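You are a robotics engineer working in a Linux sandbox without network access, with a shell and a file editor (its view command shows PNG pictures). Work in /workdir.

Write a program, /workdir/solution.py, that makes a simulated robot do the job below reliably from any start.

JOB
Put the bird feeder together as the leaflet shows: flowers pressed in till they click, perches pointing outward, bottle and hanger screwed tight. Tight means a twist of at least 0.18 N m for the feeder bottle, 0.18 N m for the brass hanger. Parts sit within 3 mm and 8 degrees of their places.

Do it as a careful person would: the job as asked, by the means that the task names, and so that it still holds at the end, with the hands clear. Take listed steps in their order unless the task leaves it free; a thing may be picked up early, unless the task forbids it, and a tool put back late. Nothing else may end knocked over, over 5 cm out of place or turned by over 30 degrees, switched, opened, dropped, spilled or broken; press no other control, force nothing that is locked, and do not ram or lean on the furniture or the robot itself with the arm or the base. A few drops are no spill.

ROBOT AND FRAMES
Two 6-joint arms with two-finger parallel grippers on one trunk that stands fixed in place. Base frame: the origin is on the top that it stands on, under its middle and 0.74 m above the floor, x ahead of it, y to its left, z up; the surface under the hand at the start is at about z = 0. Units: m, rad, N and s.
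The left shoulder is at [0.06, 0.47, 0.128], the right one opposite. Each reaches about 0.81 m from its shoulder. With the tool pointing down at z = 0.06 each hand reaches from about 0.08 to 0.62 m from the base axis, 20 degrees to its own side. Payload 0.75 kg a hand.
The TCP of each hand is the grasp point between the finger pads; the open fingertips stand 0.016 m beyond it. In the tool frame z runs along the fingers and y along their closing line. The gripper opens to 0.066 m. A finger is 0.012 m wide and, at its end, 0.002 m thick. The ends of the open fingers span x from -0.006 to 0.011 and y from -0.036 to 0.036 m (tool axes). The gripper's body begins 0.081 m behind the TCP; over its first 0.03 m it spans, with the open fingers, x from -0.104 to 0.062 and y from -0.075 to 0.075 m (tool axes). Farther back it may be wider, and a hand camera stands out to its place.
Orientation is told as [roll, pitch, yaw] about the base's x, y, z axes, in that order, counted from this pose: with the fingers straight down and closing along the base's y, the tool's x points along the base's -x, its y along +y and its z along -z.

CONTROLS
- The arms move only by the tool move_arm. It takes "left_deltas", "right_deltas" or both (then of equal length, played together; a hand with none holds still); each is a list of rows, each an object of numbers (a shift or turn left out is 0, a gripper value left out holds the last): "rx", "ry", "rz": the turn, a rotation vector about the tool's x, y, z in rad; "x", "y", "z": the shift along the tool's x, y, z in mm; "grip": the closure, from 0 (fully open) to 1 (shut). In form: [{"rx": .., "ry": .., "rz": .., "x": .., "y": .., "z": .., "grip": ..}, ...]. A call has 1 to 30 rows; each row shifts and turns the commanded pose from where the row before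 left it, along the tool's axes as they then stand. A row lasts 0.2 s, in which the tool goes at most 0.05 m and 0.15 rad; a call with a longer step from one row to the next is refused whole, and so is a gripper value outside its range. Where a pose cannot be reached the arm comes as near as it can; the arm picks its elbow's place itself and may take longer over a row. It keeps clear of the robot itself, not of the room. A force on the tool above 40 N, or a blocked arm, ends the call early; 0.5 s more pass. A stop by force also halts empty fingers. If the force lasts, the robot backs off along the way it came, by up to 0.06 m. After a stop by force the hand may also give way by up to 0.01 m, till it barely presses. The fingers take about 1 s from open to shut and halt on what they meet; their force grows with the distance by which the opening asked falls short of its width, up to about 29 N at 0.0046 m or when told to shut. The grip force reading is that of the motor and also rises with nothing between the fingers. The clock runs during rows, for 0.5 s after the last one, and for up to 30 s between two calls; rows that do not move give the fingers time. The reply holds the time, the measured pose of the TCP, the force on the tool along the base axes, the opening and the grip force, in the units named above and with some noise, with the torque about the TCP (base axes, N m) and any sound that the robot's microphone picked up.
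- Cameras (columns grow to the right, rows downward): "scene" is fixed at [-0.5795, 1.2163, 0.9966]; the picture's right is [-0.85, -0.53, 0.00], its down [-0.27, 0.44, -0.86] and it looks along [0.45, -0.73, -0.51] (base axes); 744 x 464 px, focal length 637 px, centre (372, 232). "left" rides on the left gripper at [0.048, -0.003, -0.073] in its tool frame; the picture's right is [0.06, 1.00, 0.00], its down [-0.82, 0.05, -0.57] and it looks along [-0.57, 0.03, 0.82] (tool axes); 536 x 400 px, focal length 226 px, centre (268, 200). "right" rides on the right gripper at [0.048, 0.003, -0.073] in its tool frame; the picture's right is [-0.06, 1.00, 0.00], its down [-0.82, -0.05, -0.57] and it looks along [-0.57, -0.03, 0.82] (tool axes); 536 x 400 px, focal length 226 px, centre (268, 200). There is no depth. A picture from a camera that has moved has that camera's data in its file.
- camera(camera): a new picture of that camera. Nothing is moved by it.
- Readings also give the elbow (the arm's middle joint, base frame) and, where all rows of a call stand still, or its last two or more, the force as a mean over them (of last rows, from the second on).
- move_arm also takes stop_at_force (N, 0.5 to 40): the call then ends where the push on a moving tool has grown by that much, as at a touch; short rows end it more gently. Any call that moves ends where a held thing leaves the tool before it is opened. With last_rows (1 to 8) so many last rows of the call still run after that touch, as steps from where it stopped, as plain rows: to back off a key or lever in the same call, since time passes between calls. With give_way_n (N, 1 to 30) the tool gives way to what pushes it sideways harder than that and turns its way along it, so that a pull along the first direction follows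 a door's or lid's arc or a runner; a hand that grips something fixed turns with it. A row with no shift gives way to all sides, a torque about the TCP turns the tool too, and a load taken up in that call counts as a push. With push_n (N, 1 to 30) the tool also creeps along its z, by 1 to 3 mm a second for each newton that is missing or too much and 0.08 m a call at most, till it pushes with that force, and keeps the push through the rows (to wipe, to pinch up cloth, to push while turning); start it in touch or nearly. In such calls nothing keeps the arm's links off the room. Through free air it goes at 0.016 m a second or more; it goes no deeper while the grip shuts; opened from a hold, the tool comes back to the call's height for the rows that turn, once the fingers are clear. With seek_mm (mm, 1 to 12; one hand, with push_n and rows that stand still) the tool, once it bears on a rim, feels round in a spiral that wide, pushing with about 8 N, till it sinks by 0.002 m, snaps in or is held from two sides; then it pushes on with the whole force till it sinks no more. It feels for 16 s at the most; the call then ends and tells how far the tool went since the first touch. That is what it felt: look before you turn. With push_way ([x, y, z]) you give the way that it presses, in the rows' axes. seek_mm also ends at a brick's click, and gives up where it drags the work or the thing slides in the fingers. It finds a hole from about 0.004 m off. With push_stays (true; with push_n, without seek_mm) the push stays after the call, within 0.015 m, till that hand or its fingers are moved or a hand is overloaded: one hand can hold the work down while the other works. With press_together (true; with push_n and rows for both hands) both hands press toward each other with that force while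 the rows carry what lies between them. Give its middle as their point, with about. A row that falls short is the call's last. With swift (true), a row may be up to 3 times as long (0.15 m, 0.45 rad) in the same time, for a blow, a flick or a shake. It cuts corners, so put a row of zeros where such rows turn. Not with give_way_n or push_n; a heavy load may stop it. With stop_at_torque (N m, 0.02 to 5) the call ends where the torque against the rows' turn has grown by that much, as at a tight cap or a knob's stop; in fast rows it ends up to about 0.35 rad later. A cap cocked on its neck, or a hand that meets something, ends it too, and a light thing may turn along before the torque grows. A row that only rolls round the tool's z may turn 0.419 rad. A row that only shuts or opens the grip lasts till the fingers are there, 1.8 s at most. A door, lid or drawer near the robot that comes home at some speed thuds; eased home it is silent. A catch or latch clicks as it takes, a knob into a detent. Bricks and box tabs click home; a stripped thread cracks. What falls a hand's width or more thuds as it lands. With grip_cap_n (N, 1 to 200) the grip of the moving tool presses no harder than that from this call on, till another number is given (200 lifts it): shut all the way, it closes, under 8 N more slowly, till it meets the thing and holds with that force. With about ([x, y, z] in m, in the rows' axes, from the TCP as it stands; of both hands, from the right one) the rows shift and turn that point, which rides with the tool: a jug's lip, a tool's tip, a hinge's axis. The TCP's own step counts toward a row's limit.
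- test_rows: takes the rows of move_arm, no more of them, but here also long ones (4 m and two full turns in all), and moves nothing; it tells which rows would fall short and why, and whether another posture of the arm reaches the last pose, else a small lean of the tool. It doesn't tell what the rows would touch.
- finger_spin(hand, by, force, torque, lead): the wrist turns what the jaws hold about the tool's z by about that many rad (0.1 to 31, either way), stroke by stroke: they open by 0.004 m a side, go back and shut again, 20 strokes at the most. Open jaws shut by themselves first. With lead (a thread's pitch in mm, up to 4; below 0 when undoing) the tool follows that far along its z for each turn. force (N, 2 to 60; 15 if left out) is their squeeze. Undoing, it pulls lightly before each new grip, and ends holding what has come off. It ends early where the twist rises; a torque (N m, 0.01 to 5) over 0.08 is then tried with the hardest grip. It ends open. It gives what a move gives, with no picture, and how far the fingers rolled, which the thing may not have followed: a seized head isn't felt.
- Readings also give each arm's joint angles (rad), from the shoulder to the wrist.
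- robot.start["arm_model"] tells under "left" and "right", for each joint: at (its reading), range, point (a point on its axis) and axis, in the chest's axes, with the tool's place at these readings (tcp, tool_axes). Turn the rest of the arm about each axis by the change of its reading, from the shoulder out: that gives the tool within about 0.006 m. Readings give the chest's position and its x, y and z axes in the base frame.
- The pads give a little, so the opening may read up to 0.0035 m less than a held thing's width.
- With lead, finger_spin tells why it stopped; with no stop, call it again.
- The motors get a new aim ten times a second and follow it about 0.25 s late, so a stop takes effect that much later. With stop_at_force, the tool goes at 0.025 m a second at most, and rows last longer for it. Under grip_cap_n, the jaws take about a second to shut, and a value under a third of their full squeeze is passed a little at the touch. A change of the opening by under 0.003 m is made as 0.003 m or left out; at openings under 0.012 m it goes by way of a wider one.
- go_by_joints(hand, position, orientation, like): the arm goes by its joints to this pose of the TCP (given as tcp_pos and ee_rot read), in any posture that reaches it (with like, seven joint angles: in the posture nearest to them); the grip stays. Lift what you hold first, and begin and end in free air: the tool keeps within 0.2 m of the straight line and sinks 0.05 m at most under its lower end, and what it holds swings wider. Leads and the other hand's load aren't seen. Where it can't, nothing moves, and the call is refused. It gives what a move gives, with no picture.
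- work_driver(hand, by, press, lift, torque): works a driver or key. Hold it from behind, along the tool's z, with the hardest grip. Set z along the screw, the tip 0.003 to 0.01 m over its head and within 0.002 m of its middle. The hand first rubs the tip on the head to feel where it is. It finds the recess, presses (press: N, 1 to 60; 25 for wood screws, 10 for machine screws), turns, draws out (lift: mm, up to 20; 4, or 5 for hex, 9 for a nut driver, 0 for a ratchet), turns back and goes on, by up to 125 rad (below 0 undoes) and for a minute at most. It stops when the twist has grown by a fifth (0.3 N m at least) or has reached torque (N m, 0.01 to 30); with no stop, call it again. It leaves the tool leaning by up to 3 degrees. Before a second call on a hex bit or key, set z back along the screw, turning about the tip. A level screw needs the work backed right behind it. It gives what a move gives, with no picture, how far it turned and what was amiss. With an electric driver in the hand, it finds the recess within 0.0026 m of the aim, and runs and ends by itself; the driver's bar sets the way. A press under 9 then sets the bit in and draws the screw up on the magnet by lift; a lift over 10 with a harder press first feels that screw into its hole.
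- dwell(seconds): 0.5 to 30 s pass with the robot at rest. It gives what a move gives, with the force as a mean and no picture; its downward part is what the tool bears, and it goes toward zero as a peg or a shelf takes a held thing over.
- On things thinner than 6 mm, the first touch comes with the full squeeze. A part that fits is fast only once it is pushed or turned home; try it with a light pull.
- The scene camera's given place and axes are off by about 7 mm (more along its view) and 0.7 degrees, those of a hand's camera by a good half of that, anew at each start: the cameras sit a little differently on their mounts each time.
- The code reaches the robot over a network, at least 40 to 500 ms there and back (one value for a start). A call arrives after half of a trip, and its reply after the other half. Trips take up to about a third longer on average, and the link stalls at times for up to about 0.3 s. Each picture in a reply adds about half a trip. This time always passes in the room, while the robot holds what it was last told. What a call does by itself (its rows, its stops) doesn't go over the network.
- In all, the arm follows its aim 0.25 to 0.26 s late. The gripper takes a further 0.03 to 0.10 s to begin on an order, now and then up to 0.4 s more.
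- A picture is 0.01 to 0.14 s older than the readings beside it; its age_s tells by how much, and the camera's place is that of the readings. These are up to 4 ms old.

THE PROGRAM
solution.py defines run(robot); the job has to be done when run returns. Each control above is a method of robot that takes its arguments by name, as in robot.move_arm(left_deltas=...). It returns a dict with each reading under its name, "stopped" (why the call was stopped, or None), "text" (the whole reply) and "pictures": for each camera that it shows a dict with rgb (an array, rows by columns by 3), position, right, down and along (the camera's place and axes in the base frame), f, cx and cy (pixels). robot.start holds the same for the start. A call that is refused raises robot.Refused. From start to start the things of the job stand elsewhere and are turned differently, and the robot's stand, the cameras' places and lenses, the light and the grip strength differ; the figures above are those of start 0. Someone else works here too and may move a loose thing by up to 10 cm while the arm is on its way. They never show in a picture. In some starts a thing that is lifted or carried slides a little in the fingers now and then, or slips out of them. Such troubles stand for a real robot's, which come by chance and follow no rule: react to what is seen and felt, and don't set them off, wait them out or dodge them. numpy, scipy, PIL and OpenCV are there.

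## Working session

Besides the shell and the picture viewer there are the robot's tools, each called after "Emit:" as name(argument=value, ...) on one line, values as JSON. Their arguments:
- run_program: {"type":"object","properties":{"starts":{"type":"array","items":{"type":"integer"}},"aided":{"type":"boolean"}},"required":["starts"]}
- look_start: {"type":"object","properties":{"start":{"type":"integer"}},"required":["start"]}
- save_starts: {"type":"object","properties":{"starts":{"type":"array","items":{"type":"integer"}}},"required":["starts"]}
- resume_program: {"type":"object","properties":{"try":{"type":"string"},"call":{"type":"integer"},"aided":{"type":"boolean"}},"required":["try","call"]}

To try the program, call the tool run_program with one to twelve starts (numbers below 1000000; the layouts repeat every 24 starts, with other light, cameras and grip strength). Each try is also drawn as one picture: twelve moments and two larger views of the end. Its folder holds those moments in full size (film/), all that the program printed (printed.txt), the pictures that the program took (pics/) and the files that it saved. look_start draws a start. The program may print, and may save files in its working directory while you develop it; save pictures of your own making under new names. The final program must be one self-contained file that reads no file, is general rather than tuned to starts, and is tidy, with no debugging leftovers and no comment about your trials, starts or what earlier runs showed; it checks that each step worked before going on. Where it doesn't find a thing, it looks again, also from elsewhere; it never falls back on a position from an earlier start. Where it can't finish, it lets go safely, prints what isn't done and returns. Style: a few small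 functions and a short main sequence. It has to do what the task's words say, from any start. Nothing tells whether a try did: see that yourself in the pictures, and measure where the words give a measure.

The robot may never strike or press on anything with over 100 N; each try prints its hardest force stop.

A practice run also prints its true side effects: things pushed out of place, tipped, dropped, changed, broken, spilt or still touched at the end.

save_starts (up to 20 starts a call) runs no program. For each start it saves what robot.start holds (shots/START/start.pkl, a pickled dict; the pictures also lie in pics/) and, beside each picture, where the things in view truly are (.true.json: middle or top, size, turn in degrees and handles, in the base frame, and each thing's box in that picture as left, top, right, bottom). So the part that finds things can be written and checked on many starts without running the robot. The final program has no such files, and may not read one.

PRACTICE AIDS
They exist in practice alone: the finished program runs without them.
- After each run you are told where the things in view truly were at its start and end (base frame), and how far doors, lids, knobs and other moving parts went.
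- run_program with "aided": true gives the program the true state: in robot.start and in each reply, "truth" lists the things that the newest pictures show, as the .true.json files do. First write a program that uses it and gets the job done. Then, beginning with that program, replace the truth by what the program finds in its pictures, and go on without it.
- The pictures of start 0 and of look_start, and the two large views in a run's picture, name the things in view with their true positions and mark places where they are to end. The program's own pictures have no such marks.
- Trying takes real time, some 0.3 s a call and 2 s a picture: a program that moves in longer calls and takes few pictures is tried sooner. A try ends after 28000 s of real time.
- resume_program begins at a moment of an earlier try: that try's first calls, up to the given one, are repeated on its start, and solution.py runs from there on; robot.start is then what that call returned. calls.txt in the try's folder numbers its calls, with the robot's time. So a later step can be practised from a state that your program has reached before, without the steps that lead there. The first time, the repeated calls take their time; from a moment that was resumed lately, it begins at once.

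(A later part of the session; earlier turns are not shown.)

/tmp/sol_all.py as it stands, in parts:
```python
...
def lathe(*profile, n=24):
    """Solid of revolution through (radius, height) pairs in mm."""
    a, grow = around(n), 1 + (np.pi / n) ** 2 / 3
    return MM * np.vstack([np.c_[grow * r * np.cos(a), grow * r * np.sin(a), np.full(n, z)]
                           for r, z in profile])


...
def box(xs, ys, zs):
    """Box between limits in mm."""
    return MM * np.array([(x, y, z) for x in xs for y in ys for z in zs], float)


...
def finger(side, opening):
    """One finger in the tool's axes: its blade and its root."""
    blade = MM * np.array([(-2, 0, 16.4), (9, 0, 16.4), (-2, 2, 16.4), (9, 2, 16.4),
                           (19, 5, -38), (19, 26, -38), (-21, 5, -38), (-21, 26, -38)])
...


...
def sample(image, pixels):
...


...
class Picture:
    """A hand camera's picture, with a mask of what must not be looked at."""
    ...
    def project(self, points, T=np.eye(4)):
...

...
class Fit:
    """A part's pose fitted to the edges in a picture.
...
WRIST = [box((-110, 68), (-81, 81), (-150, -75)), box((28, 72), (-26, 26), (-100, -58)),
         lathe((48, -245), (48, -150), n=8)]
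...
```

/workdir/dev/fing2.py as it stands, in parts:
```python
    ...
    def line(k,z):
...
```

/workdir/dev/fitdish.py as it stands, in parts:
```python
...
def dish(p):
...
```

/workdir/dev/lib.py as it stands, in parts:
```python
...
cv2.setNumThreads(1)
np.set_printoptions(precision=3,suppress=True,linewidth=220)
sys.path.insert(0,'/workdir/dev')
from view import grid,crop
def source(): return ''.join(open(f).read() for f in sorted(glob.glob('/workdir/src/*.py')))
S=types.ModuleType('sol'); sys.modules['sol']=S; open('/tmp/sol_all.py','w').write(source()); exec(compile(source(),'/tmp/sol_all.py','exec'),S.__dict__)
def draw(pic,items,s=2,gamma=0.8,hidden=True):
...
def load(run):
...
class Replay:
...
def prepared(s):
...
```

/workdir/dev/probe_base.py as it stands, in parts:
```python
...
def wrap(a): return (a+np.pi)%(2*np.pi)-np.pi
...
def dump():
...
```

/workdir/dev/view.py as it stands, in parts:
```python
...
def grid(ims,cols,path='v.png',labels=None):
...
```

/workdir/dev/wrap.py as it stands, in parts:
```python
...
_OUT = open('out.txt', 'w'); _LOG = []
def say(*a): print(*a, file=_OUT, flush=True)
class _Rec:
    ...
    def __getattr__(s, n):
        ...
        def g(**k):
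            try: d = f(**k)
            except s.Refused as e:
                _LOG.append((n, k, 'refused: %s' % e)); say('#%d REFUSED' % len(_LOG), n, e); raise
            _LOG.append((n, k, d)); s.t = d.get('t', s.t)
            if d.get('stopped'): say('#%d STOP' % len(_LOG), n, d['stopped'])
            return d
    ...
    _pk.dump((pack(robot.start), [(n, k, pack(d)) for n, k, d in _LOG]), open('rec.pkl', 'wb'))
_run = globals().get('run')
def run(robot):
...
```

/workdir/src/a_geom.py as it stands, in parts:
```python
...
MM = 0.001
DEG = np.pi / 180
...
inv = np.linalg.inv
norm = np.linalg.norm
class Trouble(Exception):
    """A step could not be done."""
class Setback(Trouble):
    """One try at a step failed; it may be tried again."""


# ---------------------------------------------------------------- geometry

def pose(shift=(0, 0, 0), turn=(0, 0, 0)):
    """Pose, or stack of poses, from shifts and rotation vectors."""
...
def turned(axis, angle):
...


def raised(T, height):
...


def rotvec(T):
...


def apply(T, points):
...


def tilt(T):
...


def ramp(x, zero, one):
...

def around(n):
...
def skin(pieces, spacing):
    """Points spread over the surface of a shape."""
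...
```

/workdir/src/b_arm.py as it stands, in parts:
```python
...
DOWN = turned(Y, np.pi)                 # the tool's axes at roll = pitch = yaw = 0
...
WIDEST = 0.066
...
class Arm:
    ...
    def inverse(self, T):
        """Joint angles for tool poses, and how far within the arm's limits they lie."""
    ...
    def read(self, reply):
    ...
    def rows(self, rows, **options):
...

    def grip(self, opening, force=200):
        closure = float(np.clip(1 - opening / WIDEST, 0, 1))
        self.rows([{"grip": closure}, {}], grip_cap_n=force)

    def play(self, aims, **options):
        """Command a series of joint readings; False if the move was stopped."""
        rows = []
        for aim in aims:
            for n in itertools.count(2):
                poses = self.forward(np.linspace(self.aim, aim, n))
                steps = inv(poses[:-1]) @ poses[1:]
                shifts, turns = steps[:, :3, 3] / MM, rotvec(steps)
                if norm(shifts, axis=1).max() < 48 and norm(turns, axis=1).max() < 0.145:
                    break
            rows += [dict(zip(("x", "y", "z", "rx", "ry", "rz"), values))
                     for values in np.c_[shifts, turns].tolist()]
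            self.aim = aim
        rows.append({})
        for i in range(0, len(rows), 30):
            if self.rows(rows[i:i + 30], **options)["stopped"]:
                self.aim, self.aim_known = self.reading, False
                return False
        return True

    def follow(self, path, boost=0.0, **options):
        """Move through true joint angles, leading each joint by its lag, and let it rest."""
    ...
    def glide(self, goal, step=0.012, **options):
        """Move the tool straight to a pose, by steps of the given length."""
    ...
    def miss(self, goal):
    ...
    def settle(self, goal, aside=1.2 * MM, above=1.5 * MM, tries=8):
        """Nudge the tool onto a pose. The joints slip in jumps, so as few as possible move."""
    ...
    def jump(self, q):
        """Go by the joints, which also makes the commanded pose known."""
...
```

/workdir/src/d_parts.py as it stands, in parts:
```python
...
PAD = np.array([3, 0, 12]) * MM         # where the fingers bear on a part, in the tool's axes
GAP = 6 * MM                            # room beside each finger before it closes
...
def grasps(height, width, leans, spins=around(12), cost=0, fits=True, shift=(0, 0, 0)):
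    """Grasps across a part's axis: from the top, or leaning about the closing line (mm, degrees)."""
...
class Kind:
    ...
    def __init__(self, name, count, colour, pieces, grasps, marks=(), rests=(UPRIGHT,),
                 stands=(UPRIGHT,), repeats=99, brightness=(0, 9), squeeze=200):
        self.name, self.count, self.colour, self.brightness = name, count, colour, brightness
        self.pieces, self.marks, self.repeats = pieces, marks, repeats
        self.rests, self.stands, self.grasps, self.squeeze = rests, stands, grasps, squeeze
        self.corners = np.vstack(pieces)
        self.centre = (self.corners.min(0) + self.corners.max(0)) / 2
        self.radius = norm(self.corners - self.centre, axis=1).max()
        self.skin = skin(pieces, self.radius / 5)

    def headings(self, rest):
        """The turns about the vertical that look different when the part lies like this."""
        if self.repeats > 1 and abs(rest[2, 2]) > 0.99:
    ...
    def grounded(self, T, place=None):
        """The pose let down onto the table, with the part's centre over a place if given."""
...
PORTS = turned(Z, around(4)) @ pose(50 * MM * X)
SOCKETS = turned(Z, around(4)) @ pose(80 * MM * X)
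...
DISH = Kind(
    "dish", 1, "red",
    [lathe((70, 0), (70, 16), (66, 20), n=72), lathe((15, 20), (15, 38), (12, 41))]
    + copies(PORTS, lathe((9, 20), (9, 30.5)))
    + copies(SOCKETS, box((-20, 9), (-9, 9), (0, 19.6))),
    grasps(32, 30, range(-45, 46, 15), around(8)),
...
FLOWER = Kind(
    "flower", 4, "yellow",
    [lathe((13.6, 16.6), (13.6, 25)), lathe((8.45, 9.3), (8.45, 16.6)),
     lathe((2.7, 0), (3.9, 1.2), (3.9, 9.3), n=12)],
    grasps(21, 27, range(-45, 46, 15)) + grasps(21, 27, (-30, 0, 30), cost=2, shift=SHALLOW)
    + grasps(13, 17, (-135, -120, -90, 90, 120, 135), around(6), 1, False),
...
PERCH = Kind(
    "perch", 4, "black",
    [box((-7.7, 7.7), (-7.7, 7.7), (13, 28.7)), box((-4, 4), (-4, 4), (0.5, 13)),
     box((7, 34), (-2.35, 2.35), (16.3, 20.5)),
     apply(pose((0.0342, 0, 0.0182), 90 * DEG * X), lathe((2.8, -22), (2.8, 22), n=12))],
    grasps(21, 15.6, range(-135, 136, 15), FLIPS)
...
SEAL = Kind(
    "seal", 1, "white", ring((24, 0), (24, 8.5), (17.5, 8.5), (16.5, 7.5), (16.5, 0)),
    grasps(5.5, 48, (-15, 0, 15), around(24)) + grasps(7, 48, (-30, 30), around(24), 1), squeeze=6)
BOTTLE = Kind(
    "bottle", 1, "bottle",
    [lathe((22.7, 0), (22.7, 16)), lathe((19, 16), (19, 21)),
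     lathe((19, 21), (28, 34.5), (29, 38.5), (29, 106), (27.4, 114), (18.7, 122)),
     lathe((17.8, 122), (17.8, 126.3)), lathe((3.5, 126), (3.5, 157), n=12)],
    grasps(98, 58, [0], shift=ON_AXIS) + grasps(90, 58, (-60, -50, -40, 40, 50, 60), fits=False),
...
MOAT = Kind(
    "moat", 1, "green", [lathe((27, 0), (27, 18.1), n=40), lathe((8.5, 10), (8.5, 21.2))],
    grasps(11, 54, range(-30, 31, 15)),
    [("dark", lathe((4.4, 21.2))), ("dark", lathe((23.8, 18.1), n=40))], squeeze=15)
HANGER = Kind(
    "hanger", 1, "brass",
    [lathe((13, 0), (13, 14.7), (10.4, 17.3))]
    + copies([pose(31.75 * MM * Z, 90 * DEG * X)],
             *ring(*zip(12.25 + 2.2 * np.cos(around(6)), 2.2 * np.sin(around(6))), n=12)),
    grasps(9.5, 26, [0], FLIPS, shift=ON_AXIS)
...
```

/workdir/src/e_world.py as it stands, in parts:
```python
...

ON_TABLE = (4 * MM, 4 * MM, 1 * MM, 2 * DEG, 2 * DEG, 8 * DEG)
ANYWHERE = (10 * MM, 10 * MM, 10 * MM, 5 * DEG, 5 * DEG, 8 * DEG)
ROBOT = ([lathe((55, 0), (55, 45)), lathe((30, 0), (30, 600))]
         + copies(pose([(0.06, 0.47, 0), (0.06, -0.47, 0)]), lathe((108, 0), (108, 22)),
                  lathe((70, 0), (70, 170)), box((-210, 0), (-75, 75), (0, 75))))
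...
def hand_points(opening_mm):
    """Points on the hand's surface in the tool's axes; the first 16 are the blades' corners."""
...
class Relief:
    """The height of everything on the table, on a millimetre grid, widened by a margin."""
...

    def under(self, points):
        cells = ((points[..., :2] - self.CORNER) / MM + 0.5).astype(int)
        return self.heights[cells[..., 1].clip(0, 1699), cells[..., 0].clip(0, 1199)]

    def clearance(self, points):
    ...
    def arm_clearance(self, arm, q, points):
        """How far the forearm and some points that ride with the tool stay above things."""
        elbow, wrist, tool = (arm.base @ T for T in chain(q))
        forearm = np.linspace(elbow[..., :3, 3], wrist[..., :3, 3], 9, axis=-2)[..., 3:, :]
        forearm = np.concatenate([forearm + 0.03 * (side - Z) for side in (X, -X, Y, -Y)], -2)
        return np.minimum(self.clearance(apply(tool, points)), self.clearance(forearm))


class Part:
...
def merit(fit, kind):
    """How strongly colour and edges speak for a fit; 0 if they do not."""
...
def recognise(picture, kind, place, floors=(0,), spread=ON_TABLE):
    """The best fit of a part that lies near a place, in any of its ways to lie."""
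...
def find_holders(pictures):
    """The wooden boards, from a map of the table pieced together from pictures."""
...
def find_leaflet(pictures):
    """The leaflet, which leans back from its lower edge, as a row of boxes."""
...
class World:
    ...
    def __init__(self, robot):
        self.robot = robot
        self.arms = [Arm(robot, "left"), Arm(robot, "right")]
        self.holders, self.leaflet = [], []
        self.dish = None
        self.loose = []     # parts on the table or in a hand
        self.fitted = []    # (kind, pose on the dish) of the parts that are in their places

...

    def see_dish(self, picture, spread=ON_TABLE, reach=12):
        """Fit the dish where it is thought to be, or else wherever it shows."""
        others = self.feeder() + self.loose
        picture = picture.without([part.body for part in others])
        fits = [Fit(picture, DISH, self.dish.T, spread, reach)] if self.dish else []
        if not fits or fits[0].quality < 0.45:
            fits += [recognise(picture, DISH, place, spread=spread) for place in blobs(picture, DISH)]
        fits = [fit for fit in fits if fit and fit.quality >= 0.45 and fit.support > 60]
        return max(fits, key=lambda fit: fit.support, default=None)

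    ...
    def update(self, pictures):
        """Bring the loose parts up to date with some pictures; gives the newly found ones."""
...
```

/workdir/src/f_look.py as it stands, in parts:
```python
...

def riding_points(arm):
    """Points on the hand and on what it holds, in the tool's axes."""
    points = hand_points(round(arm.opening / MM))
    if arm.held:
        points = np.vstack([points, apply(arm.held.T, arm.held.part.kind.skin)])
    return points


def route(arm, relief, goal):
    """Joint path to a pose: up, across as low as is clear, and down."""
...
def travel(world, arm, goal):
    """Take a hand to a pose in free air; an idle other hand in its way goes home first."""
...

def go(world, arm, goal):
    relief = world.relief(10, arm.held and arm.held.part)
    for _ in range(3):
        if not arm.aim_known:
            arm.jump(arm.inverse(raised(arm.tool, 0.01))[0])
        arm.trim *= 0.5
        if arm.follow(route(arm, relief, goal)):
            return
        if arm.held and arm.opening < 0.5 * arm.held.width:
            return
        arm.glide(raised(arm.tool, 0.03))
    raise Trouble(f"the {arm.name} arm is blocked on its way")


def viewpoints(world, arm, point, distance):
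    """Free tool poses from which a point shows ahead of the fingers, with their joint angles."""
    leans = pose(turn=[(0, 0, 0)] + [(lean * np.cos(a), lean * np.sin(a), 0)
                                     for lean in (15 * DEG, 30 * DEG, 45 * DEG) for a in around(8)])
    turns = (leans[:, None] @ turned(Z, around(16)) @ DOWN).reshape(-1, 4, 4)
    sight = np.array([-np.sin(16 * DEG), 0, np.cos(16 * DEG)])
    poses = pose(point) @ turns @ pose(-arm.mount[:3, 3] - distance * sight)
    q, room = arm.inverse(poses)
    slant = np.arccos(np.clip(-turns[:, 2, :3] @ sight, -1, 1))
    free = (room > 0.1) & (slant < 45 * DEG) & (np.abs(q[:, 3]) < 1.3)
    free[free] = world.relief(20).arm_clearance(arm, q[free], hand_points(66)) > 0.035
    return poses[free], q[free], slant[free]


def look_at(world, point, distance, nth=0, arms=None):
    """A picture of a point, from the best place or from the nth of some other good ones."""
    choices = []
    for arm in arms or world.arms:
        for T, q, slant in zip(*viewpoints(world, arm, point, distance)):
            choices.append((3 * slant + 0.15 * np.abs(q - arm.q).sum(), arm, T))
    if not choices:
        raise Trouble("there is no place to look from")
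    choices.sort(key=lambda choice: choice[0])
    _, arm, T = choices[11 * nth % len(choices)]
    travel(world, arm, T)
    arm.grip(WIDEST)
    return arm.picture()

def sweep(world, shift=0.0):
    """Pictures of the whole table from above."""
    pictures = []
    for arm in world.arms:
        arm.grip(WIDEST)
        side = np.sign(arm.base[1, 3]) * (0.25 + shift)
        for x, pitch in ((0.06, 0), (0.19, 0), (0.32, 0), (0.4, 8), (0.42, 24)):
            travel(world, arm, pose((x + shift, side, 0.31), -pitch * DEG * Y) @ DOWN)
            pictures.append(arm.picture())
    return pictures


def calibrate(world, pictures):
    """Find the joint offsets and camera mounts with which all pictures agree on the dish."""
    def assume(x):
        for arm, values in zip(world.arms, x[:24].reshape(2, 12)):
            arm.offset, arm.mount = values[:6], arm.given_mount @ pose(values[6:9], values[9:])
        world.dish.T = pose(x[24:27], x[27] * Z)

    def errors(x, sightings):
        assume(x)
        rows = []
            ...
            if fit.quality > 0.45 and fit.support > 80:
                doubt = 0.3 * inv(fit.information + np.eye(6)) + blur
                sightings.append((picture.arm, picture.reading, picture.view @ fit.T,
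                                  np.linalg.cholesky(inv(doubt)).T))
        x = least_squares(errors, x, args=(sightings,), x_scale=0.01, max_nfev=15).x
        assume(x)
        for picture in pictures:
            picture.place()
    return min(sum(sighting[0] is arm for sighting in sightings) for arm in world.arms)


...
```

```bash
cd /workdir; python - <<'EOF'
p='src/f_look.py'; s=open(p).read()
i=s.index("def go(world"); j=s.index("def sweep(")
s=s[:i]+'''def go(world, arm, goal):
    relief = world.relief(10, arm.held and arm.held.part)
    for _ in range(3):
        if not arm.aim_known:
            arm.jump(arm.inverse(raised(arm.tool, 0.01))[0])
        arm.trim *= 0.5
        if arm.follow(route(arm, relief, goal)):
            return
        arm.glide(raised(arm.tool, 0.03))
    raise Setback(f"the {arm.name} arm is blocked on its way")


def viewpoints(world, arm, point, distance, headroom):
    """Free tool poses from which a point shows ahead of the fingers, with their joint angles."""
    leans = pose(turn=[(0, 0, 0)] + [(lean * np.cos(a), lean * np.sin(a), 0)
                                     for lean in (15 * DEG, 30 * DEG, 45 * DEG) for a in around(8)])
    turns = (leans[:, None] @ turned(Z, around(16)) @ DOWN).reshape(-1, 4, 4)
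    sight = np.array([-np.sin(16 * DEG), 0, np.cos(16 * DEG)])
    poses = pose(point) @ turns @ pose(-arm.mount[:3, 3] - distance * sight)
    q, room = arm.inverse(poses)
    slant = np.arccos(np.clip(-turns[:, 2, :3] @ sight, -1, 1))
    free = (room > 0.1) & (slant < 45 * DEG) & (np.abs(q[:, 3]) < 1.3)
    free[free] = world.relief(20).arm_clearance(arm, q[free], hand_points(66)) > headroom
    return poses[free], q[free], slant[free]


def look_at(world, point, distance, nth=0, arms=None):
    """A picture of a point, from the best place or from the nth of some other good ones."""
    choices = []
    for farther in (0, 0.05, 0.12):
        for arm in arms or [arm for arm in world.arms if not arm.held]:
            for T, q, slant in zip(*viewpoints(world, arm, point, distance + farther, 0.03)):
                choices.append((3 * slant + 0.15 * np.abs(q - arm.q).sum() + 20 * farther, arm, T))
    if not choices:
        raise Setback("there is no place to look from")
    choices.sort(key=lambda choice: choice[0])
    _, arm, T = choices[11 * nth % len(choices)]
    arm.grip(WIDEST)
    travel(world, arm, T)
    return arm.picture()


'''+s[j:]
i=s.index("    return min(sum(sighting[0] is arm")
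s=s[:i]+'''    fits = [Fit(picture, DISH, world.dish.T, ANYWHERE, 8, world.dish.T) for picture in pictures]
    return [fit.picture for fit in fits
            if fit.quality > 0.45 and norm((fit.T - world.dish.T)[:3, 3]) < 4 * MM]


def dish_views(world, arm, n):
    """Pictures of the dish from postures that differ as much as they can."""
    poses, q, _ = map(np.concatenate, zip(*[
        viewpoints(world, arm, world.dish.place, distance, 0.08) for distance in (0.2, 0.25, 0.3)]))
    chosen = [np.argmin(norm(q - np.median(q, axis=0), axis=1))]
    while len(chosen) < n:
        chosen.append(norm((q[:, None] - q[chosen]) * (2, 1, 1, 1, 1.5, 0.5), axis=2).min(1).argmax())
    for i in sorted(chosen, key=lambda i: q[i, 5]):
        travel(world, arm, poses[i])
        yield arm.picture()


def survey(world):
    """Find the dish, calibrate both arms on it, and find all else."""
    for arm in world.arms:
        arm.jump(arm.inverse(arm.home)[0])
    for shift in SWEEP_SHIFTS:
        world.dish, pictures = None, sweep(world, shift)
        fits = list(filter(None, [world.see_dish(picture) for picture in pictures]))
        if not fits:
            continue
        world.dish = Part(DISH, max(fits, key=lambda fit: fit.support).T)
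        world.leaflet = find_leaflet(pictures)
        calibrate(world, pictures)
        views = [view for arm in world.arms for view in dish_views(world, arm, 7)]
        if len(set(views) - set(calibrate(world, pictures + views))) <= 2:
            world.leaflet = find_leaflet(pictures + views)
            world.holders = list(find_holders(pictures + views))
            world.update(pictures + views)
            return
    raise Trouble("the dish was not found standing still")


def find_dish(world):
    """Look for the dish where it was last seen, then from farther off, then everywhere."""
    def pictures():
        for nth, distance in enumerate((0.22, 0.3, 0.3)):
            yield look_at(world, world.dish.place, distance, nth)
        yield from sweep(world)

    for picture in pictures():
        if fit := world.see_dish(picture):
            world.dish.T = fit.T
            return picture
    raise Setback("the dish is not to be seen")


def inspect(world, part):
    """Find a loose part anew from close by; None if it is no longer near its place."""
    kind, place = part.kind, part.place
    for nth, farther in enumerate((0, 0.12, 0)):
        picture = look_at(world, place, 0.13 + 1.5 * kind.radius + farther, nth)
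        world.loose = [other for other in world.loose if other is not part]
        found = [new for new in world.update([picture]) if new.kind is kind]
        if found:
            part = min(found, key=lambda new: norm(new.place - place))
            if not farther and norm(part.place - place) < 0.04:
                return part
            place = part.place
    return part if part in world.loose else None


def find(world, kind):
    """The loose part of a kind that is easiest to pick up, just seen from close by."""
    for shift in SWEEP_SHIFTS:
        for _ in range(kind.count + 1):
            parts = [part for part in world.loose if part.kind is kind]
            if parts:
                part = min(parts, key=lambda part: min(effort(world, part, part.T[None]).min(), 9))
                if part := inspect(world, part):
                    return part
        find_dish(world)
        world.update(sweep(world, shift))
    raise Trouble(f"no {kind.name} is to be found")


'''
s=s.replace('''def riding_points(arm):''','''SWEEP_SHIFTS = (0, 0.04, -0.04, 0.02)


def riding_points(arm):''')
s=s.replace('''    """Find the joint offsets and camera mounts with which all pictures agree on the dish."""''','''    """Find joint offsets and camera mounts that make pictures agree on the dish; gives those."""''')
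open(p,'w').write(s)

p='src/e_world.py'; s=open(p).read()
s=s.replace('''    def see_dish(self, picture, spread=ON_TABLE, reach=12):''','''    def see_dish(self, picture):''')
s=s.replace('''Fit(picture, DISH, self.dish.T, spread, reach)''','''Fit(picture, DISH, self.dish.T, ANYWHERE, 12)''').replace("recognise(picture, DISH, place, spread=spread)","recognise(picture, DISH, place, spread=ANYWHERE)")
s=s.replace("ON_TABLE = (4 * MM, 4 * MM, 1 * MM,","ON_TABLE = (4 * MM, 4 * MM, 1.5 * MM,")
open(p,'w').write(s)

p='src/b_arm.py'; s=open(p).read()
s=s.replace('''        for i in range(0, len(rows), 30):
            if self.rows(rows[i:i + 30], **options)["stopped"]:
                self.aim, self.aim_known = self.reading, False
                return False
        return True
''','''        for i in range(0, len(rows), 30):
            if self.rows(rows[i:i + 30], **options)["stopped"]:
                self.aim, self.aim_known = self.reading, False
                return False
        return True
''')
s=s.replace('''    def grip(self, opening, force=200):
        closure = float(np.clip(1 - opening / WIDEST, 0, 1))
        self.rows([{"grip": closure}, {}], grip_cap_n=force)
''','''    def grip(self, opening, force=200):
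        if abs(opening - self.opening) > 1.5 * MM:
            closure = float(np.clip(1 - opening / WIDEST, 0, 1))
            self.rows([{"grip": closure}, {}], grip_cap_n=force)
''')
open(p,'w').write(s)
EOF
cat > src/g_plan.py <<'EOF'
# ---------------------------------------------------------------- planning

BACKED_OFF = pose(-0.04 * Z)            # the hand comes and leaves along its fingers
SIGHT = np.array([-0.47, 0, 0.88])      # from the camera to the fingertips, in the tool's axes
REGRASP = 3.0                           # the cost of putting a part down on its way


def effort(world, part, poses):
    """How awkward it is to hold a part at some poses, by [pose, arm, grasp]; inf if impossible."""
    choices = part.kind.grasps
    tools = poses[:, None] @ np.array([grasp.T for grasp in choices])
    openings = np.array([round(grasp.opening / MM) for grasp in choices])
    slant = np.arccos(np.clip(-tools[..., 2, :3] @ SIGHT, -1, 1))
    basic = ((np.pi - tilt(tools)) ** 2 + slant ** 2 + [grasp.cost for grasp in choices])
    tight, loose = world.relief(2, part), world.relief(7, part)
    costs = np.full((len(poses), 2, len(choices)), np.inf)
    for i, j in itertools.product(range(len(poses)), range(2)):
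        arm = world.arms[j]
        q, room = arm.inverse(np.array([tools[i], tools[i] @ BACKED_OFF, raised(tools[i], 0.03)]))
        room = room.min(0)
        for opening in set(openings):
            points = hand_points(opening)
            k = np.flatnonzero((room > 0.04) & (tilt(tools[i]) > 118 * DEG) & (openings == opening))
            if len(k):
                free = tight.arm_clearance(arm, q[:2, k], points).min(0) > -1.5 * MM
                cramped = loose.arm_clearance(arm, q[:2, k], points).min(0) < -1.5 * MM
                cost = basic[i, k] + ramp(room[k], 0.35, 0) + 1.5 * cramped + 0.2 * q[0, k, 3] ** 2
                costs[i, j, k] = np.where(free, cost, np.inf)
    return costs


def table_grid(step):
    x, y = np.mgrid[0.1:0.5:step, -0.5:0.51:step].reshape(2, -1)
    return np.c_[x, y, 0 * x]


def reaches(world, places):
    """Level distances of places from the two shoulders."""
    return np.array([norm((places - arm.base[:3, 3])[..., :2], axis=-1) for arm in world.arms])


def put_downs(world, part, turns):
    """Poses on free spots of the table: some near the part, some between the arms."""
    spots = table_grid(0.035)
    room = world.relief(0, part).room(spots) - part.kind.footing
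    if world.site is not None:
        room = np.minimum(room, norm(spots - world.site, axis=1) - SITE_RADIUS - part.kind.footing)
    crowded = 8 * np.maximum(0.035 - room, 0) + 99 * (room < 0.012)
    near = np.argsort(norm(spots - part.place, axis=1) + crowded)[:6]
    between = np.argsort(reaches(world, spots).max(0) + crowded)[:8]
    return np.concatenate([part.kind.grounded(turns, spots[i]) for i in {*near, *between}])


def plan(world, part, goals, fitting):
    """The next move that brings a part toward one of some goal poses.

    Gives the arm, the grasp, the pose to bring it to and the number of that goal, or None
    where the part first has to be put down and gripped anew.
    """
    take = effort(world, part, part.T[None])[0]
    unfit = [0 if grasp.fits or not fitting else np.inf for grasp in part.kind.grasps]
    poses, costs = goals, 1.5 * effort(world, part, goals) + unfit
    if take.min() < np.inf and (take + costs).min() > take.min() + costs.min() + REGRASP:
        turns = np.concatenate([turned(Z, around(12)) @ stand for stand in part.kind.stands])
        stops = put_downs(world, part, turns)
        there = effort(world, part, stops)
        onward = costs.min(0)
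        for _ in range(2):
            through = there + REGRASP + (there + onward).min((1, 2), keepdims=True)
            onward = np.minimum(onward, through.min(0))
        poses, costs = np.concatenate([goals, stops]), np.concatenate([costs, through])
    total = take + costs
    if total.min() == np.inf:
        raise Blocked(f"there is no way to move the {part.kind.name}")
    i, j, k = np.unravel_index(total.argmin(), total.shape)
    return world.arms[j], part.kind.grasps[k], poses[i], i if i < len(goals) else None


def choose_site(world):
    """A place where both arms can work on the feeder, and the parts that lie in the way."""
    sites = table_grid(0.01)
    sites = sites[sites[:, 0] > 0.195]
    far = reaches(world, sites)
    room = Relief(ROBOT + world.holders + world.leaflet, 0).room(sites)
    cost = (100 * np.maximum(far.min(0) - 0.49, 0) + 30 * np.maximum(far.max(0) - 0.53, 0)
            + 300 * np.maximum(0.105 - room, 0) + 10 * np.maximum(0.23 - sites[:, 0], 0))
    overlaps = np.array([norm((sites[:, None] - apply(part.T, part.kind.skin))[..., :2], axis=-1)
                         .min(1) < SITE_RADIUS for part in world.loose]).reshape(-1, len(sites))
    best = np.argmin(cost + overlaps.sum(0))
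    return sites[best], [part for part, overlap in zip(world.loose, overlaps[:, best]) if overlap]


EOF
cat > src/h_handle.py <<'EOF'
# ---------------------------------------------------------------- picking and placing

IN_FINGERS = (3 * MM, 1.5 * MM, 3 * MM, 2 * DEG, 10 * DEG, 3 * DEG)


class Held:
    """A part in a hand, with its pose in the tool's axes and the opening at which it is held."""

    def __init__(self, part, T, width):
        self.part, self.T, self.width = part, T, width


def pick(world, arm, part, grasp):
    """Grip a part on the table, after a last look at it."""
    arm.grip(grasp.opening)
    travel(world, arm, part.T @ grasp.T @ BACKED_OFF)
    planned, picture = part.place, arm.picture()
    fit = Fit(picture, part.kind, part.T, ON_TABLE, 18)
    if not merit(fit, part.kind) or norm(apply(fit.T, part.kind.centre) - planned) > 0.012:
        raise Setback(f"the {part.kind.name} is not where it was")
    part.T = fit.T
    goal = part.T @ grasp.T
    arm.glide(goal @ pose(-0.016 * Z), 0.008)
    arm.settle(goal @ pose(-0.016 * Z), 1.5 * MM, 2 * MM, 3)
    arm.glide(goal, 0.005)
    arm.settle(goal, 2 * MM, 1.2 * MM, 2)
    in_hand = inv(arm.tool) @ part.T
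    in_hand[1, 3] -= (in_hand @ grasp.T)[1, 3]
    arm.grip(0, part.kind.squeeze)
    say('pick', part.kind.name, arm.name, 'miss', (inv(goal) @ arm.tool)[:3, 3] * 1000, 'q', round(fit.quality, 2), 'open', arm.opening, arm.reply[arm.name + '_grasp_force'])
    if not -0.006 < arm.opening - grasp.width < 0.003:
        release(arm, grasp.opening)
        raise Setback(f"the {part.kind.name} was not gripped as meant")
    arm.held = Held(part, in_hand, arm.opening)
    arm.glide(raised(arm.tool, 0.015), 0.005)


def release(arm, opening=None):
    """Open the fingers and draw them back."""
    arm.held = None
    arm.grip(opening or min(arm.opening + 2 * GAP, WIDEST))
    arm.glide(arm.tool @ BACKED_OFF)


def see_held(arm):
    """A picture, from which the held part's pose in the fingers is renewed."""
    held, picture = arm.held, arm.picture()
    kind = held.part.kind
    fit = Fit(picture, kind, picture.tool @ held.T, IN_FINGERS, 18, picture.tool @ pose(PAD))
    if arm.opening < held.width - 5 * MM:
        raise Setback(f"the {kind.name} slipped out of the fingers")
    change = inv(pose(PAD)) @ inv(picture.tool) @ fit.T @ inv(held.T) @ pose(PAD)
    say('held', kind.name, change[:3, 3] * 1000, rotvec(change) / DEG, 'q', round(fit.quality, 2), round(fit.support), 'open', arm.opening)
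    if fit.quality > 0.35:
        held.T = inv(picture.tool) @ fit.T
    held.part.T = picture.tool @ held.T
    return picture


def put_down(world, arm, T):
    """Stand the held part on the table at a pose."""
    part = arm.held.part
    travel(world, arm, raised(T, 0.02) @ inv(arm.held.T))
    see_held(arm)
    arm.glide(raised(T, 0.008) @ inv(arm.held.T), 0.006)
    arm.glide(raised(T, -0.002) @ inv(arm.held.T), 0.003)
    say('put', (inv(T) @ arm.tool @ arm.held.T)[:3, 3] * 1000, arm.reply[arm.name + '_ft_force'])
    part.T = T
    release(arm)


def line_up(world, arm, seat, height):
    """Hold the part at a height over its seat on the dish, guided by pictures."""
    def goal(height):
        return world.dish.T @ raised(seat, height) @ inv(arm.held.T)

    travel(world, arm, goal(height + 0.006))
    for _ in range(3):
        picture = see_held(arm)
        fit = world.see_dish(picture)
        if not fit:
            raise Setback("the dish is not where it was")
        say('dish', (inv(world.dish.T) @ fit.T)[:3, 3] * 1000, rotvec(inv(world.dish.T) @ fit.T) / DEG, round(fit.quality, 2), round(fit.support))
        world.dish.T = fit.T
        if arm.miss(goal(height)) < 0.012:
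            arm.glide(goal(height), 0.004)
            arm.settle(goal(height), 0.7 * MM)
            say('lined', (inv(goal(height) @ arm.held.T) @ arm.tool @ arm.held.T)[:3, 3] * 1000)
            return
        go(world, arm, goal(height + 0.006))
    raise Setback(f"the {arm.held.part.kind.name} could not be lined up")


EOF
python - <<'EOF'
p='/workdir/src/a_geom.py'; s=open(p).read()
s=s.replace('''    """One try at a step failed; it may be tried again."""
''','''    """One try at a step failed; it may be tried again."""


class Blocked(Setback):
    """A part cannot be gripped or brought to its goal as things lie."""
''')
open(p,'w').write(s)
p='/workdir/src/e_world.py'; s=open(p).read()
s=s.replace('''    def under(self, points):
        cells = ((points[..., :2] - self.CORNER) / MM + 0.5).astype(int)
        return self.heights[cells[..., 1].clip(0, 1699), cells[..., 0].clip(0, 1199)]
''','''    def cells(self, points):
        cells = ((points[..., :2] - self.CORNER) / MM + 0.5).astype(int)
        return cells[..., 1].clip(0, 1699), cells[..., 0].clip(0, 1199)

    def under(self, points):
        return self.heights[self.cells(points)]

    def room(self, points):
        """Level distances of points from the nearest thing."""
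        free = (self.heights == 0).astype(np.uint8)
        return cv2.distanceTransform(free, cv2.DIST_L2, 5)[self.cells(points)] * MM
''')
s=s.replace('''        """How far the forearm and some points that ride with the tool stay above things."""''','''        """How far the forearm and some points that ride with the tool stay above things.

        The farther a point is from the fingertips, the more headroom it is given.
        """''')
s=s.replace('''        return np.minimum(self.clearance(apply(tool, points)), self.clearance(forearm))''','''        riding = apply(tool, points) - np.outer(0.08 * np.maximum(0.01 - points[:, 2], 0), Z)
        return np.minimum(self.clearance(riding), self.clearance(forearm))''')
s=s.replace('''        self.dish = None
''','''        self.dish = None
        self.site = None    # where the feeder is to be built
''')
s=s.replace("ROBOT = (","SITE_RADIUS = 0.125                     # the room that the finished feeder needs\nROBOT = (")
open(p,'w').write(s)
p='/workdir/src/d_parts.py'; s=open(p).read()
s=s.replace('''        self.skin = skin(pieces, self.radius / 5)
''','''        self.skin = skin(pieces, self.radius / 5)
        self.footing = max(norm(apply(T, self.corners - self.centre)[:, :2], axis=1).max()
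                           for T in stands)
''')
open(p,'w').write(s)
p='/workdir/dev/wrap.py'; s=open(p).read()
s=s.replace("_run = globals()",'''class _Pick(_pk.Pickler):
    def persistent_id(s, o):
        if isinstance(o, _Rec): return ('robot',)
        if isinstance(o, Kind): return ('g', o.name.upper())
        if isinstance(o, type) and globals().get(o.__name__) is o: return ('g', o.__name__)
def checkpoint(name, *state):
    _Pick(open('ck_%s.pkl' % name, 'wb')).dump((len(_LOG) + _BASE[0], state)); say('CHECKPOINT', name, len(_LOG) + _BASE[0])
_BASE = [0]
def restore(robot, path):
    u = _pk.Unpickler(open('/workdir/runs/' + path, 'rb')); u.persistent_load = lambda p: robot if p[0] == 'robot' else globals()[p[1]]
    _BASE[0], state = u.load(); return state
_run = globals()''')
s=s.replace("def say(*a): print(*a, file=_OUT, flush=True)","def say(*a): print('#%d' % (len(_LOG) + _BASE[0]), *a, file=_OUT, flush=True)").replace("say('#%d REFUSED' % len(_LOG), n, e)","say('REFUSED', n, e)").replace("say('#%d STOP' % len(_LOG), n, d['stopped'])","say('STOP', n, d['stopped'])")
s=s.replace("            if d.get('stopped')","            for l in d.get('text', '').split('\\n'):\n                if n != 'camera' and not l.startswith(('t:', 'left_', 'right_', 'chest', 'left joints', 'right joints')): say('   TEXT', n, l)\n            if d.get('stopped')")
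s=s.replace("precision=3","precision=2")
open(p,'w').write(s)
p='/workdir/dev/lib.py'; s=open(p).read()
s=s.replace("exec(compile(source()","S.say=print; exec(compile(source()")
open(p,'w').write(s)
EOF
cat > /tmp/c.py <<'EOF'
import sys; sys.path.insert(0,'/workdir/dev')
from lib import *; from sol import *
import time
SEATS={FLOWER:np.concatenate([P@pose(21*MM*Z)@turned(Z,around(12)[:1]) for P in PORTS]),PERCH:SOCKETS@pose(6.5*MM*Z),SEAL:pose(20*MM*Z)[None],BOTTLE:pose(28*MM*Z)@turned(Z,around(12)),MOAT:pose(154*MM*Z)[None],HANGER:pose(175*MM*Z)@turned(Z,around(12))}
SEATS[FLOWER]=(PORTS[:,None]@pose(21*MM*Z)@turned(Z,around(12))).reshape(-1,4,4)
SEATS[SEAL]=pose(20*MM*Z)@turned(Z,around(12));SEATS[MOAT]=pose(154*MM*Z)@turned(Z,around(12))
def show(w,p,goals,fit):
    t=time.process_time()
    try:
        a,g,T,i=plan(w,p,goals,fit); tool=p.T@g.T
        print(' ',p.kind.name,(p.place*1000).round()[:2],'t%.0f'%(tilt(p.T)/DEG),a.name,'tilt %.0f -> %.0f'%(180-tilt(tool)/DEG,180-tilt(T@g.T)/DEG),i,(T[:3,3]*1000).round(),'t%.0f'%(tilt(T)/DEG),'cpu %.1f'%(time.process_time()-t)); return T
    except Blocked as e: print(' ',e,(p.place*1000).round(),'t%.0f'%(tilt(p.T)/DEG),effort(w,p,p.T[None]).min(),effort(w,p,goals).min())
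for s in map(int,sys.argv[1:]):
    if not os.path.exists(f'/tmp/loose{s}.pkl'):
        w,P=prepared(s); w.update(P); pickle.dump([(p.kind.name,p.T,p.support) for p in w.loose],open(f'/tmp/loose{s}.pkl','wb'))
    w,P=prepared(s); w.loose=[Part(getattr(S,n.upper()),T,su) for n,T,su in pickle.load(open(f'/tmp/loose{s}.pkl','rb'))]
    w.site,way=choose_site(w); print('==',s,w.dish.place,w.site,[p.kind.name for p in way])
    for p in way: 
        T=show(w,p,put_downs(w,p,turned(Z,around(12))@p.T),False)
        if T is not None: p.T=T
    T=show(w,w.dish,pose(w.site)@turned(Z,around(12)),True); w.dish.T=T
    for k in (FLOWER,PERCH,SEAL,BOTTLE,MOAT,HANGER):
        for p in [p for p in w.loose if p.kind is k]:
            show(w,p,w.dish.T@SEATS[k],True); w.loose.remove(p)
        for T in (SEATS[k][::12] if k is not PERCH else SEATS[k]): w.fitted.append((k,T))
EOF
python /tmp/c.py 0 3 5 > /tmp/o1 2>&1 & python /tmp/c.py 13 20 > /tmp/o2 2>&1; wait; cat /tmp/o1 /tmp/o2
```

```text
== 0 [ 0.389 -0.031  0.023] [ 0.23 -0.03  0.  ] ['flower', 'flower', 'perch']
  flower [215.  57.] t0 left tilt 15 -> 15 96 [345. 165.   0.] t0 cpu 2.4
  flower [249.  -0.] t1 right tilt 14 -> 14 2 [ 170. -220.    0.] t1 cpu 2.4
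  perch [170. -99.] t26 right tilt 11 -> 11 4 [ 160. -307.    2.] t26 cpu 0.9
  dish [389. -31.] t0 right tilt 15 -> 15 8 [230. -30.   0.] t0 cpu 0.3
  flower [345. 165.] t0 left tilt 15 -> 15 20 [273. -55.  21.] t0 cpu 1.5
  flower [261. 150.] t0 left tilt 0 -> 0 25 [255.  13.  21.] t0 cpu 1.4
  flower [ 170. -220.] t1 right tilt 14 -> 15 15 [273. -55.  21.] t0 cpu 1.5
  flower [323. 303.] t0 left tilt 15 -> 15 19 [273. -55.  21.] t0 cpu 1.4
  perch [ 170. -290.] t26 right tilt 26 -> 0 1 [299. -70.   6.] t0 cpu 0.1
  perch [ 280. -468.] t26 right tilt 26 -> 0 1 [299. -70.   6.] t0 cpu 0.1
  perch [  69. -258.] t26 right tilt 26 -> 0 1 [299. -70.   6.] t0 cpu 0.1
  perch [ 494. -350.] t26 right tilt 26 -> 0 1 [299. -70.   6.] t0 cpu 0.1
  seal [376. 234.] t1 left tilt 1 -> 0 2 [230. -30.  20.] t0 cpu 0.6
  bottle [409. 362.] t89 left tilt 29 -> 60 None [100. 130.   0.] t0 cpu 2.7
  moat [400. 118.] t1 left tilt 14 -> 15 9 [230. -30. 154.] t0 cpu 0.3
  there is no way to move the hanger [ 488. -236.    9.] t107 inf 0.3015245756817271
== 3 [ 0.158 -0.132  0.023] [ 0.23 -0.06  0.  ] ['flower']
  flower [314. -91.] t0 right tilt 15 -> 15 83 [ 415. -185.    0.] t0 cpu 3.5
  dish [ 158. -132.] t0 right tilt 15 -> 15 1 [230. -60.   0.] t0 cpu 0.2
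  flower [ 415. -185.] t0 right tilt 15 -> 15 38 [ 255. -103.   21.] t0 cpu 1.0
  flower [443.  73.] t0 left tilt 15 -> 15 1 [273. -35.  21.] t0 cpu 1.0
  flower [226. 201.] t57 left tilt 12 -> 45 46 [ 255. -103.   21.] t0 cpu 1.0
  flower [498. 296.] t0 left tilt 15 -> 15 5 [273. -35.  21.] t0 cpu 0.8
  perch [382. -26.] t26 right tilt 26 -> 0 0 [299. -20.   7.] t0 cpu 0.1
  perch [ 528. -231.] t26 right tilt 26 -> 0 0 [299. -20.   7.] t0 cpu 0.1
  perch [ 181. -370.] t26 right tilt 26 -> 0 0 [299. -20.   7.] t0 cpu 0.1
  perch [ 449. -559.] t26 right tilt 26 -> 0 0 [299. -20.   7.] t0 cpu 0.1
  seal [542.  52.] t1 left tilt 16 -> 15 None [100.  60.   0.] t0 cpu 2.4
  bottle [254. 322.] t90 left tilt 41 -> 60 None [100.  60.   0.] t0 cpu 1.8
  moat [388. 289.] t1 left tilt 30 -> 30 2 [230. -60. 154.] t0 cpu 0.2
  there is no way to move the hanger [ 133. -290.    9.] t108 inf 0.24495978941682572
== 5 [0.458 0.106 0.021] [0.22 0.06 0.  ] ['flower']
  flower [273. 132.] t0 left tilt 15 -> 15 108 [170. 270.   0.] t0 cpu 2.3
  dish [458. 106.] t0 left tilt 15 -> 15 5 [220.  60.   0.] t0 cpu 0.2
  flower [527. 285.] t0 left tilt 15 -> 15 40 [245. 103.  21.] t0 cpu 0.8
  flower [170. 270.] t0 left tilt 15 -> 15 46 [245. 103.  21.] t0 cpu 0.8
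  flower [187. 354.] t0 left tilt 15 -> 15 45 [245. 103.  21.] t0 cpu 0.8
  flower [111. 216.] t0 left tilt 15 -> 15 47 [245. 103.  21.] t0 cpu 0.8
  perch [461. -74.] t25 right tilt 25 -> 0 2 [289.  20.   7.] t0 cpu 0.1
  perch [ 202. -316.] t26 right tilt 4 -> 30 0 [151. 100.   7.] t0 cpu 0.1
  there is no way to move the perch [ 205. -152.   15.] t91 inf 0.1376802518265878
  perch [ 554. -239.] t26 right tilt 26 -> 0 2 [289.  20.   7.] t0 cpu 0.1
  seal [413. 331.] t1 left tilt 1 -> 0 5 [220.  60.  20.] t0 cpu 0.3
  bottle [465. 492.] t90 left tilt 30 -> 60 None [415. 445.   0.] t0 cpu 1.4
  moat [224. 522.] t1 left tilt 15 -> 15 0 [220.  60. 154.] t0 cpu 0.1
  there is no way to move the hanger [ 334. -382.   10.] t109 2.294075363099992 0.24495978941682572
== 13 [ 0.333 -0.093  0.023] [ 0.26 -0.04  0.  ] []
  dish [333. -93.] t0 right tilt 15 -> 15 2 [260. -40.   0.] t0 cpu 0.2
  flower [ 499. -163.] t0 right tilt 15 -> 15 45 [303. -65.  21.] t0 cpu 1.1
  flower [217. 139.] t0 left tilt 15 -> 15 44 [303. -65.  21.] t0 cpu 1.1
  there is no way to move the flower [266. 195.  12.] t180 3.3230769673100427 0.12549253912176378
  flower [117. 291.] t0 left tilt 15 -> 15 44 [303. -65.  21.] t0 cpu 1.2
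  perch [ 154. -135.] t26 right tilt 26 -> 0 1 [191.   0.   7.] t0 cpu 0.2
  perch [ 164. -332.] t27 right tilt 3 -> 30 3 [329. -80.   7.] t0 cpu 0.1
  perch [ 205. -470.] t26 right tilt 34 -> 34 None [ 275. -520.    1.] t26 cpu 1.6
  perch [ 533. -293.] t26 right tilt 4 -> 30 3 [329. -80.   7.] t0 cpu 0.1
  seal [374. 321.] t1 left tilt 1 -> 0 9 [260. -40.  20.] t0 cpu 0.4
  bottle [553. 191.] t89 left tilt 39 -> 50 None [ 100. -150.    0.] t0 cpu 2.1
  moat [110.  74.] t1 right tilt 1 -> 0 0 [260. -40. 154.] t0 cpu 0.2
  there is no way to move the hanger [ 408. -460.   10.] t108 3.7330865928136903 0.3224535063711161
== 20 [ 0.483 -0.003  0.022] [ 0.23 -0.05  0.  ] ['flower']
  flower [ 292. -112.] t0 right tilt 15 -> 15 0 [ 170. -255.    0.] t0 cpu 2.3
  dish [483.  -3.] t0 right tilt 30 -> 30 9 [230. -50.   0.] t0 cpu 0.2
  flower [304.  76.] t0 left tilt 15 -> 15 19 [280. -50.  21.] t0 cpu 1.3
  flower [ 170. -255.] t0 right tilt 15 -> 15 3 [ 230. -100.   21.] t0 cpu 1.3
  flower [183. 198.] t0 left tilt 15 -> 15 19 [280. -50.  21.] t0 cpu 1.2
  perch [ 155. -336.] t26 right tilt 4 -> 30 0 [ 230. -130.    7.] t0 cpu 0.1
  perch [182.  91.] t26 left tilt 26 -> 0 3 [150. -50.   7.] t0 cpu 0.1
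  there is no way to move the perch [ 356. -298.   12.] t166 inf 0.13454757361914024
  perch [ 230. -292.] t26 right tilt 26 -> 0 1 [310. -50.   7.] t0 cpu 0.1
  seal [420. 181.] t0 left tilt 0 -> 0 9 [230. -50.  20.] t0 cpu 0.3
  there is no way to move the bottle [463. 317.  28.] t89 0.3408419839855614 0.24495978941682572
  moat [289. 484.] t1 left tilt 30 -> 30 6 [230. -50. 154.] t0 cpu 0.2
  there is no way to move the hanger [ 346. -420.   10.] t108 2.2627801014854736 0.24495978941682572
```

```bash
cd /workdir; cat > /tmp/c2.py <<'EOF'
import sys; sys.path.insert(0,'/workdir/dev')
from lib import *; from sol import *
ims=[]
for s in (0,15):
    w,P=prepared(s); r=Replay(f'008_start{s}'); n=0
    for name,k,d in r.L:
        if isinstance(d,str): continue
        if name=='camera':
            n+=1
            if n>24:
                p=Picture(w.arms[0],d['pictures']['left']); T=w.arms[1].tool
                im=cv2.resize((255*(p.rgb/255.)**.5).astype(np.uint8),None,fx=2,fy=2,interpolation=cv2.INTER_CUBIC)
                for piece in WRIST+finger(1,.066)+finger(-1,.066):
                    u=(p.project(piece,T)[0]*2).astype(np.int32); cv2.polylines(im,[cv2.convexHull(u)],True,(0,255,255),1)
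                ims.append(im[:600,130:930])
        else:
            for a in w.arms: a.read(d)
grid(ims,2)
EOF
python /tmp/c2.py
```

```text
(no output)
```

View /workdir/v.png

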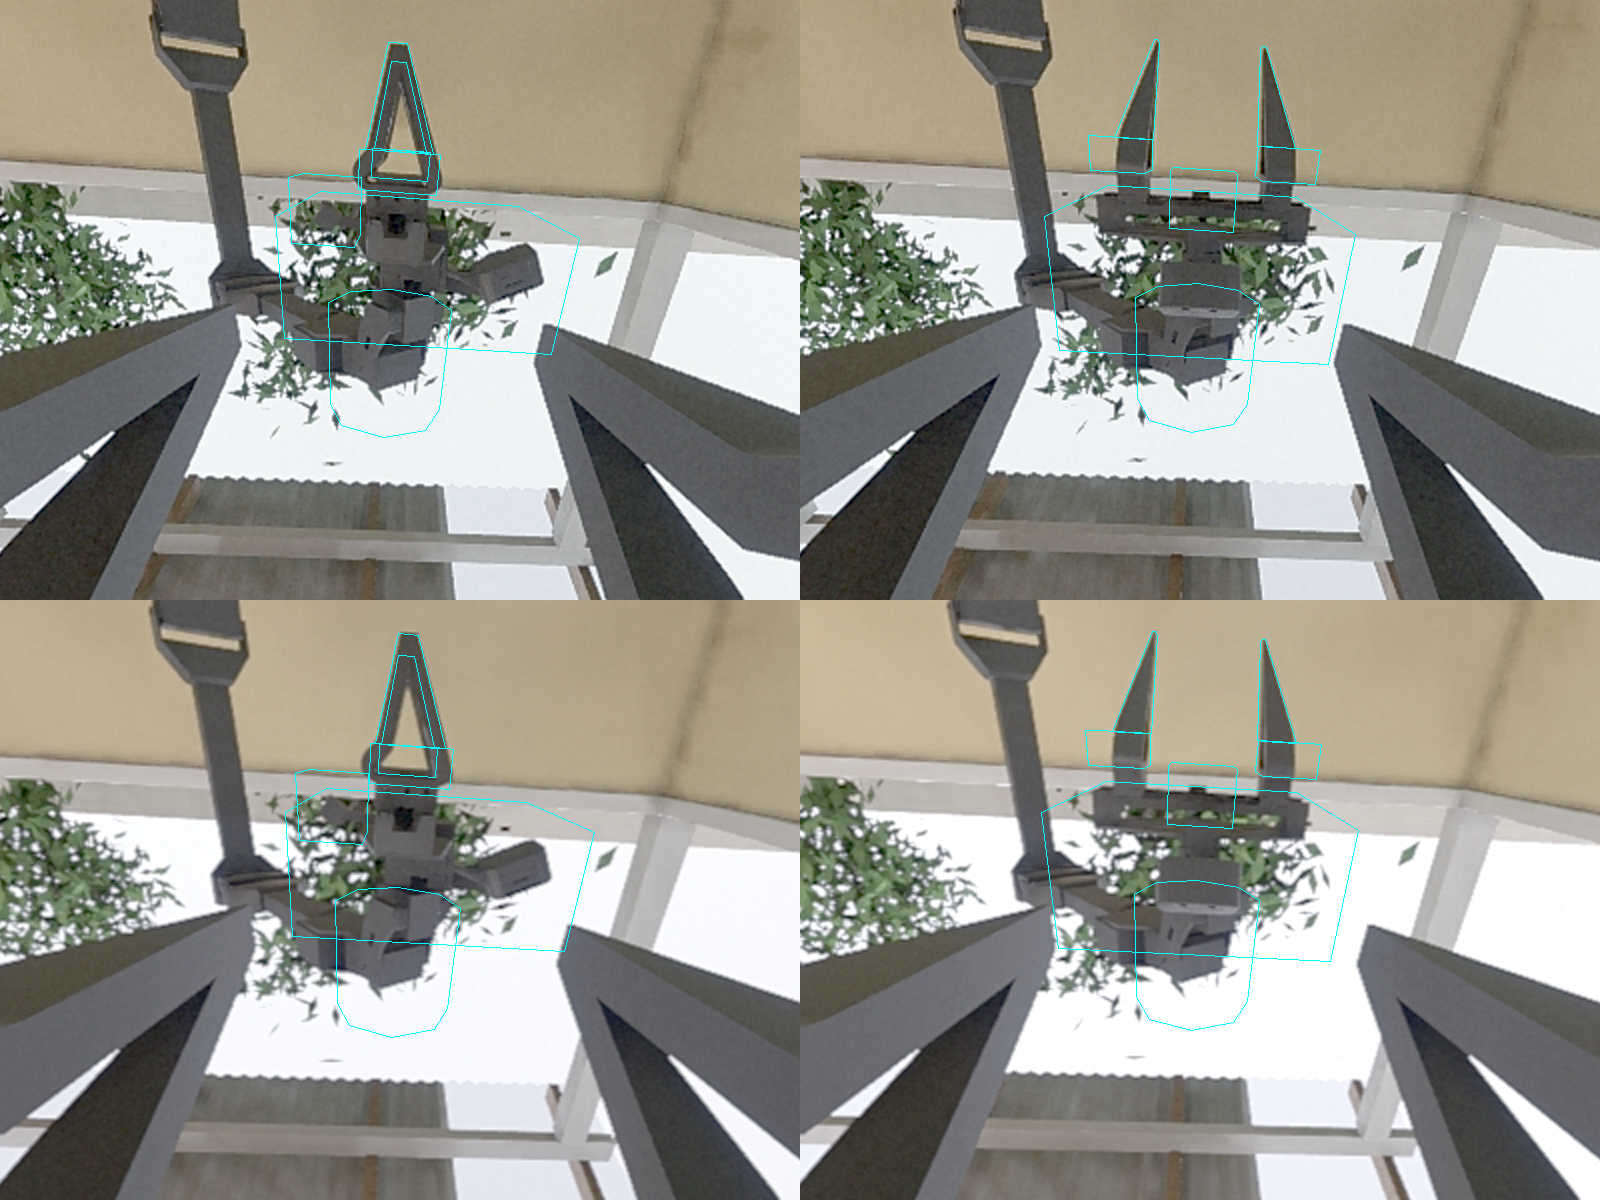

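```bash
cd /workdir; cat > /tmp/c2.py <<'EOF'
import sys; sys.path.insert(0,'/workdir/dev')
from lib import *; from sol import *
ims=[]
NEW=[box((-26,24),(-77,77),(-108,-66)), box((20,64),(-18,18),(-95,-64)), box((-106,-40),(-30,30),(-145,-100)), box((-45,36),(-36,36),(-170,-100)), lathe((45,-245),(45,-150),n=8)]
for s in (0,):
    w,P=prepared(s); r=Replay(f'008_start{s}'); n=0
    for name,k,d in r.L:
        if isinstance(d,str): continue
        if name=='camera':
            n+=1
            if n>24:
                p=Picture(w.arms[0],d['pictures']['left']); T=w.arms[1].tool
                print(apply(inv(T),p.eye[:3,3]))
                u,z=np.meshgrid(np.arange(-130,130,1/3),np.arange(-230,30,1/3)); 
                pts=np.dstack([u,0*u,z] if n==25 else [0*u,u,z])*MM
                im=(255*(sample(p.rgb,p.project(pts.reshape(-1,3),T)[0].reshape(*u.shape,2))/255.)**.6).astype(np.uint8)
                for v in range(-120,130,20): cv2.line(im,((v+130)*3,0),((v+130)*3,780),(255,0,0) if v==0 else (0,160,255),1); cv2.putText(im,str(v),((v+130)*3,770),0,.4,(0,0,0))
                for v in range(-220,30,20): cv2.line(im,(0,(v+230)*3),(780,(v+230)*3),(255,0,0) if v==0 else (0,160,255),1); cv2.putText(im,str(v),(0,(v+230)*3),0,.4,(0,0,0))
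                ims.append(im)
        else:
            for a in w.arms: a.read(d)
grid(ims,2)
EOF
python /tmp/c2.py
```

```text
[-0.004  0.36  -0.035]
[-0.359  0.    -0.036]
```

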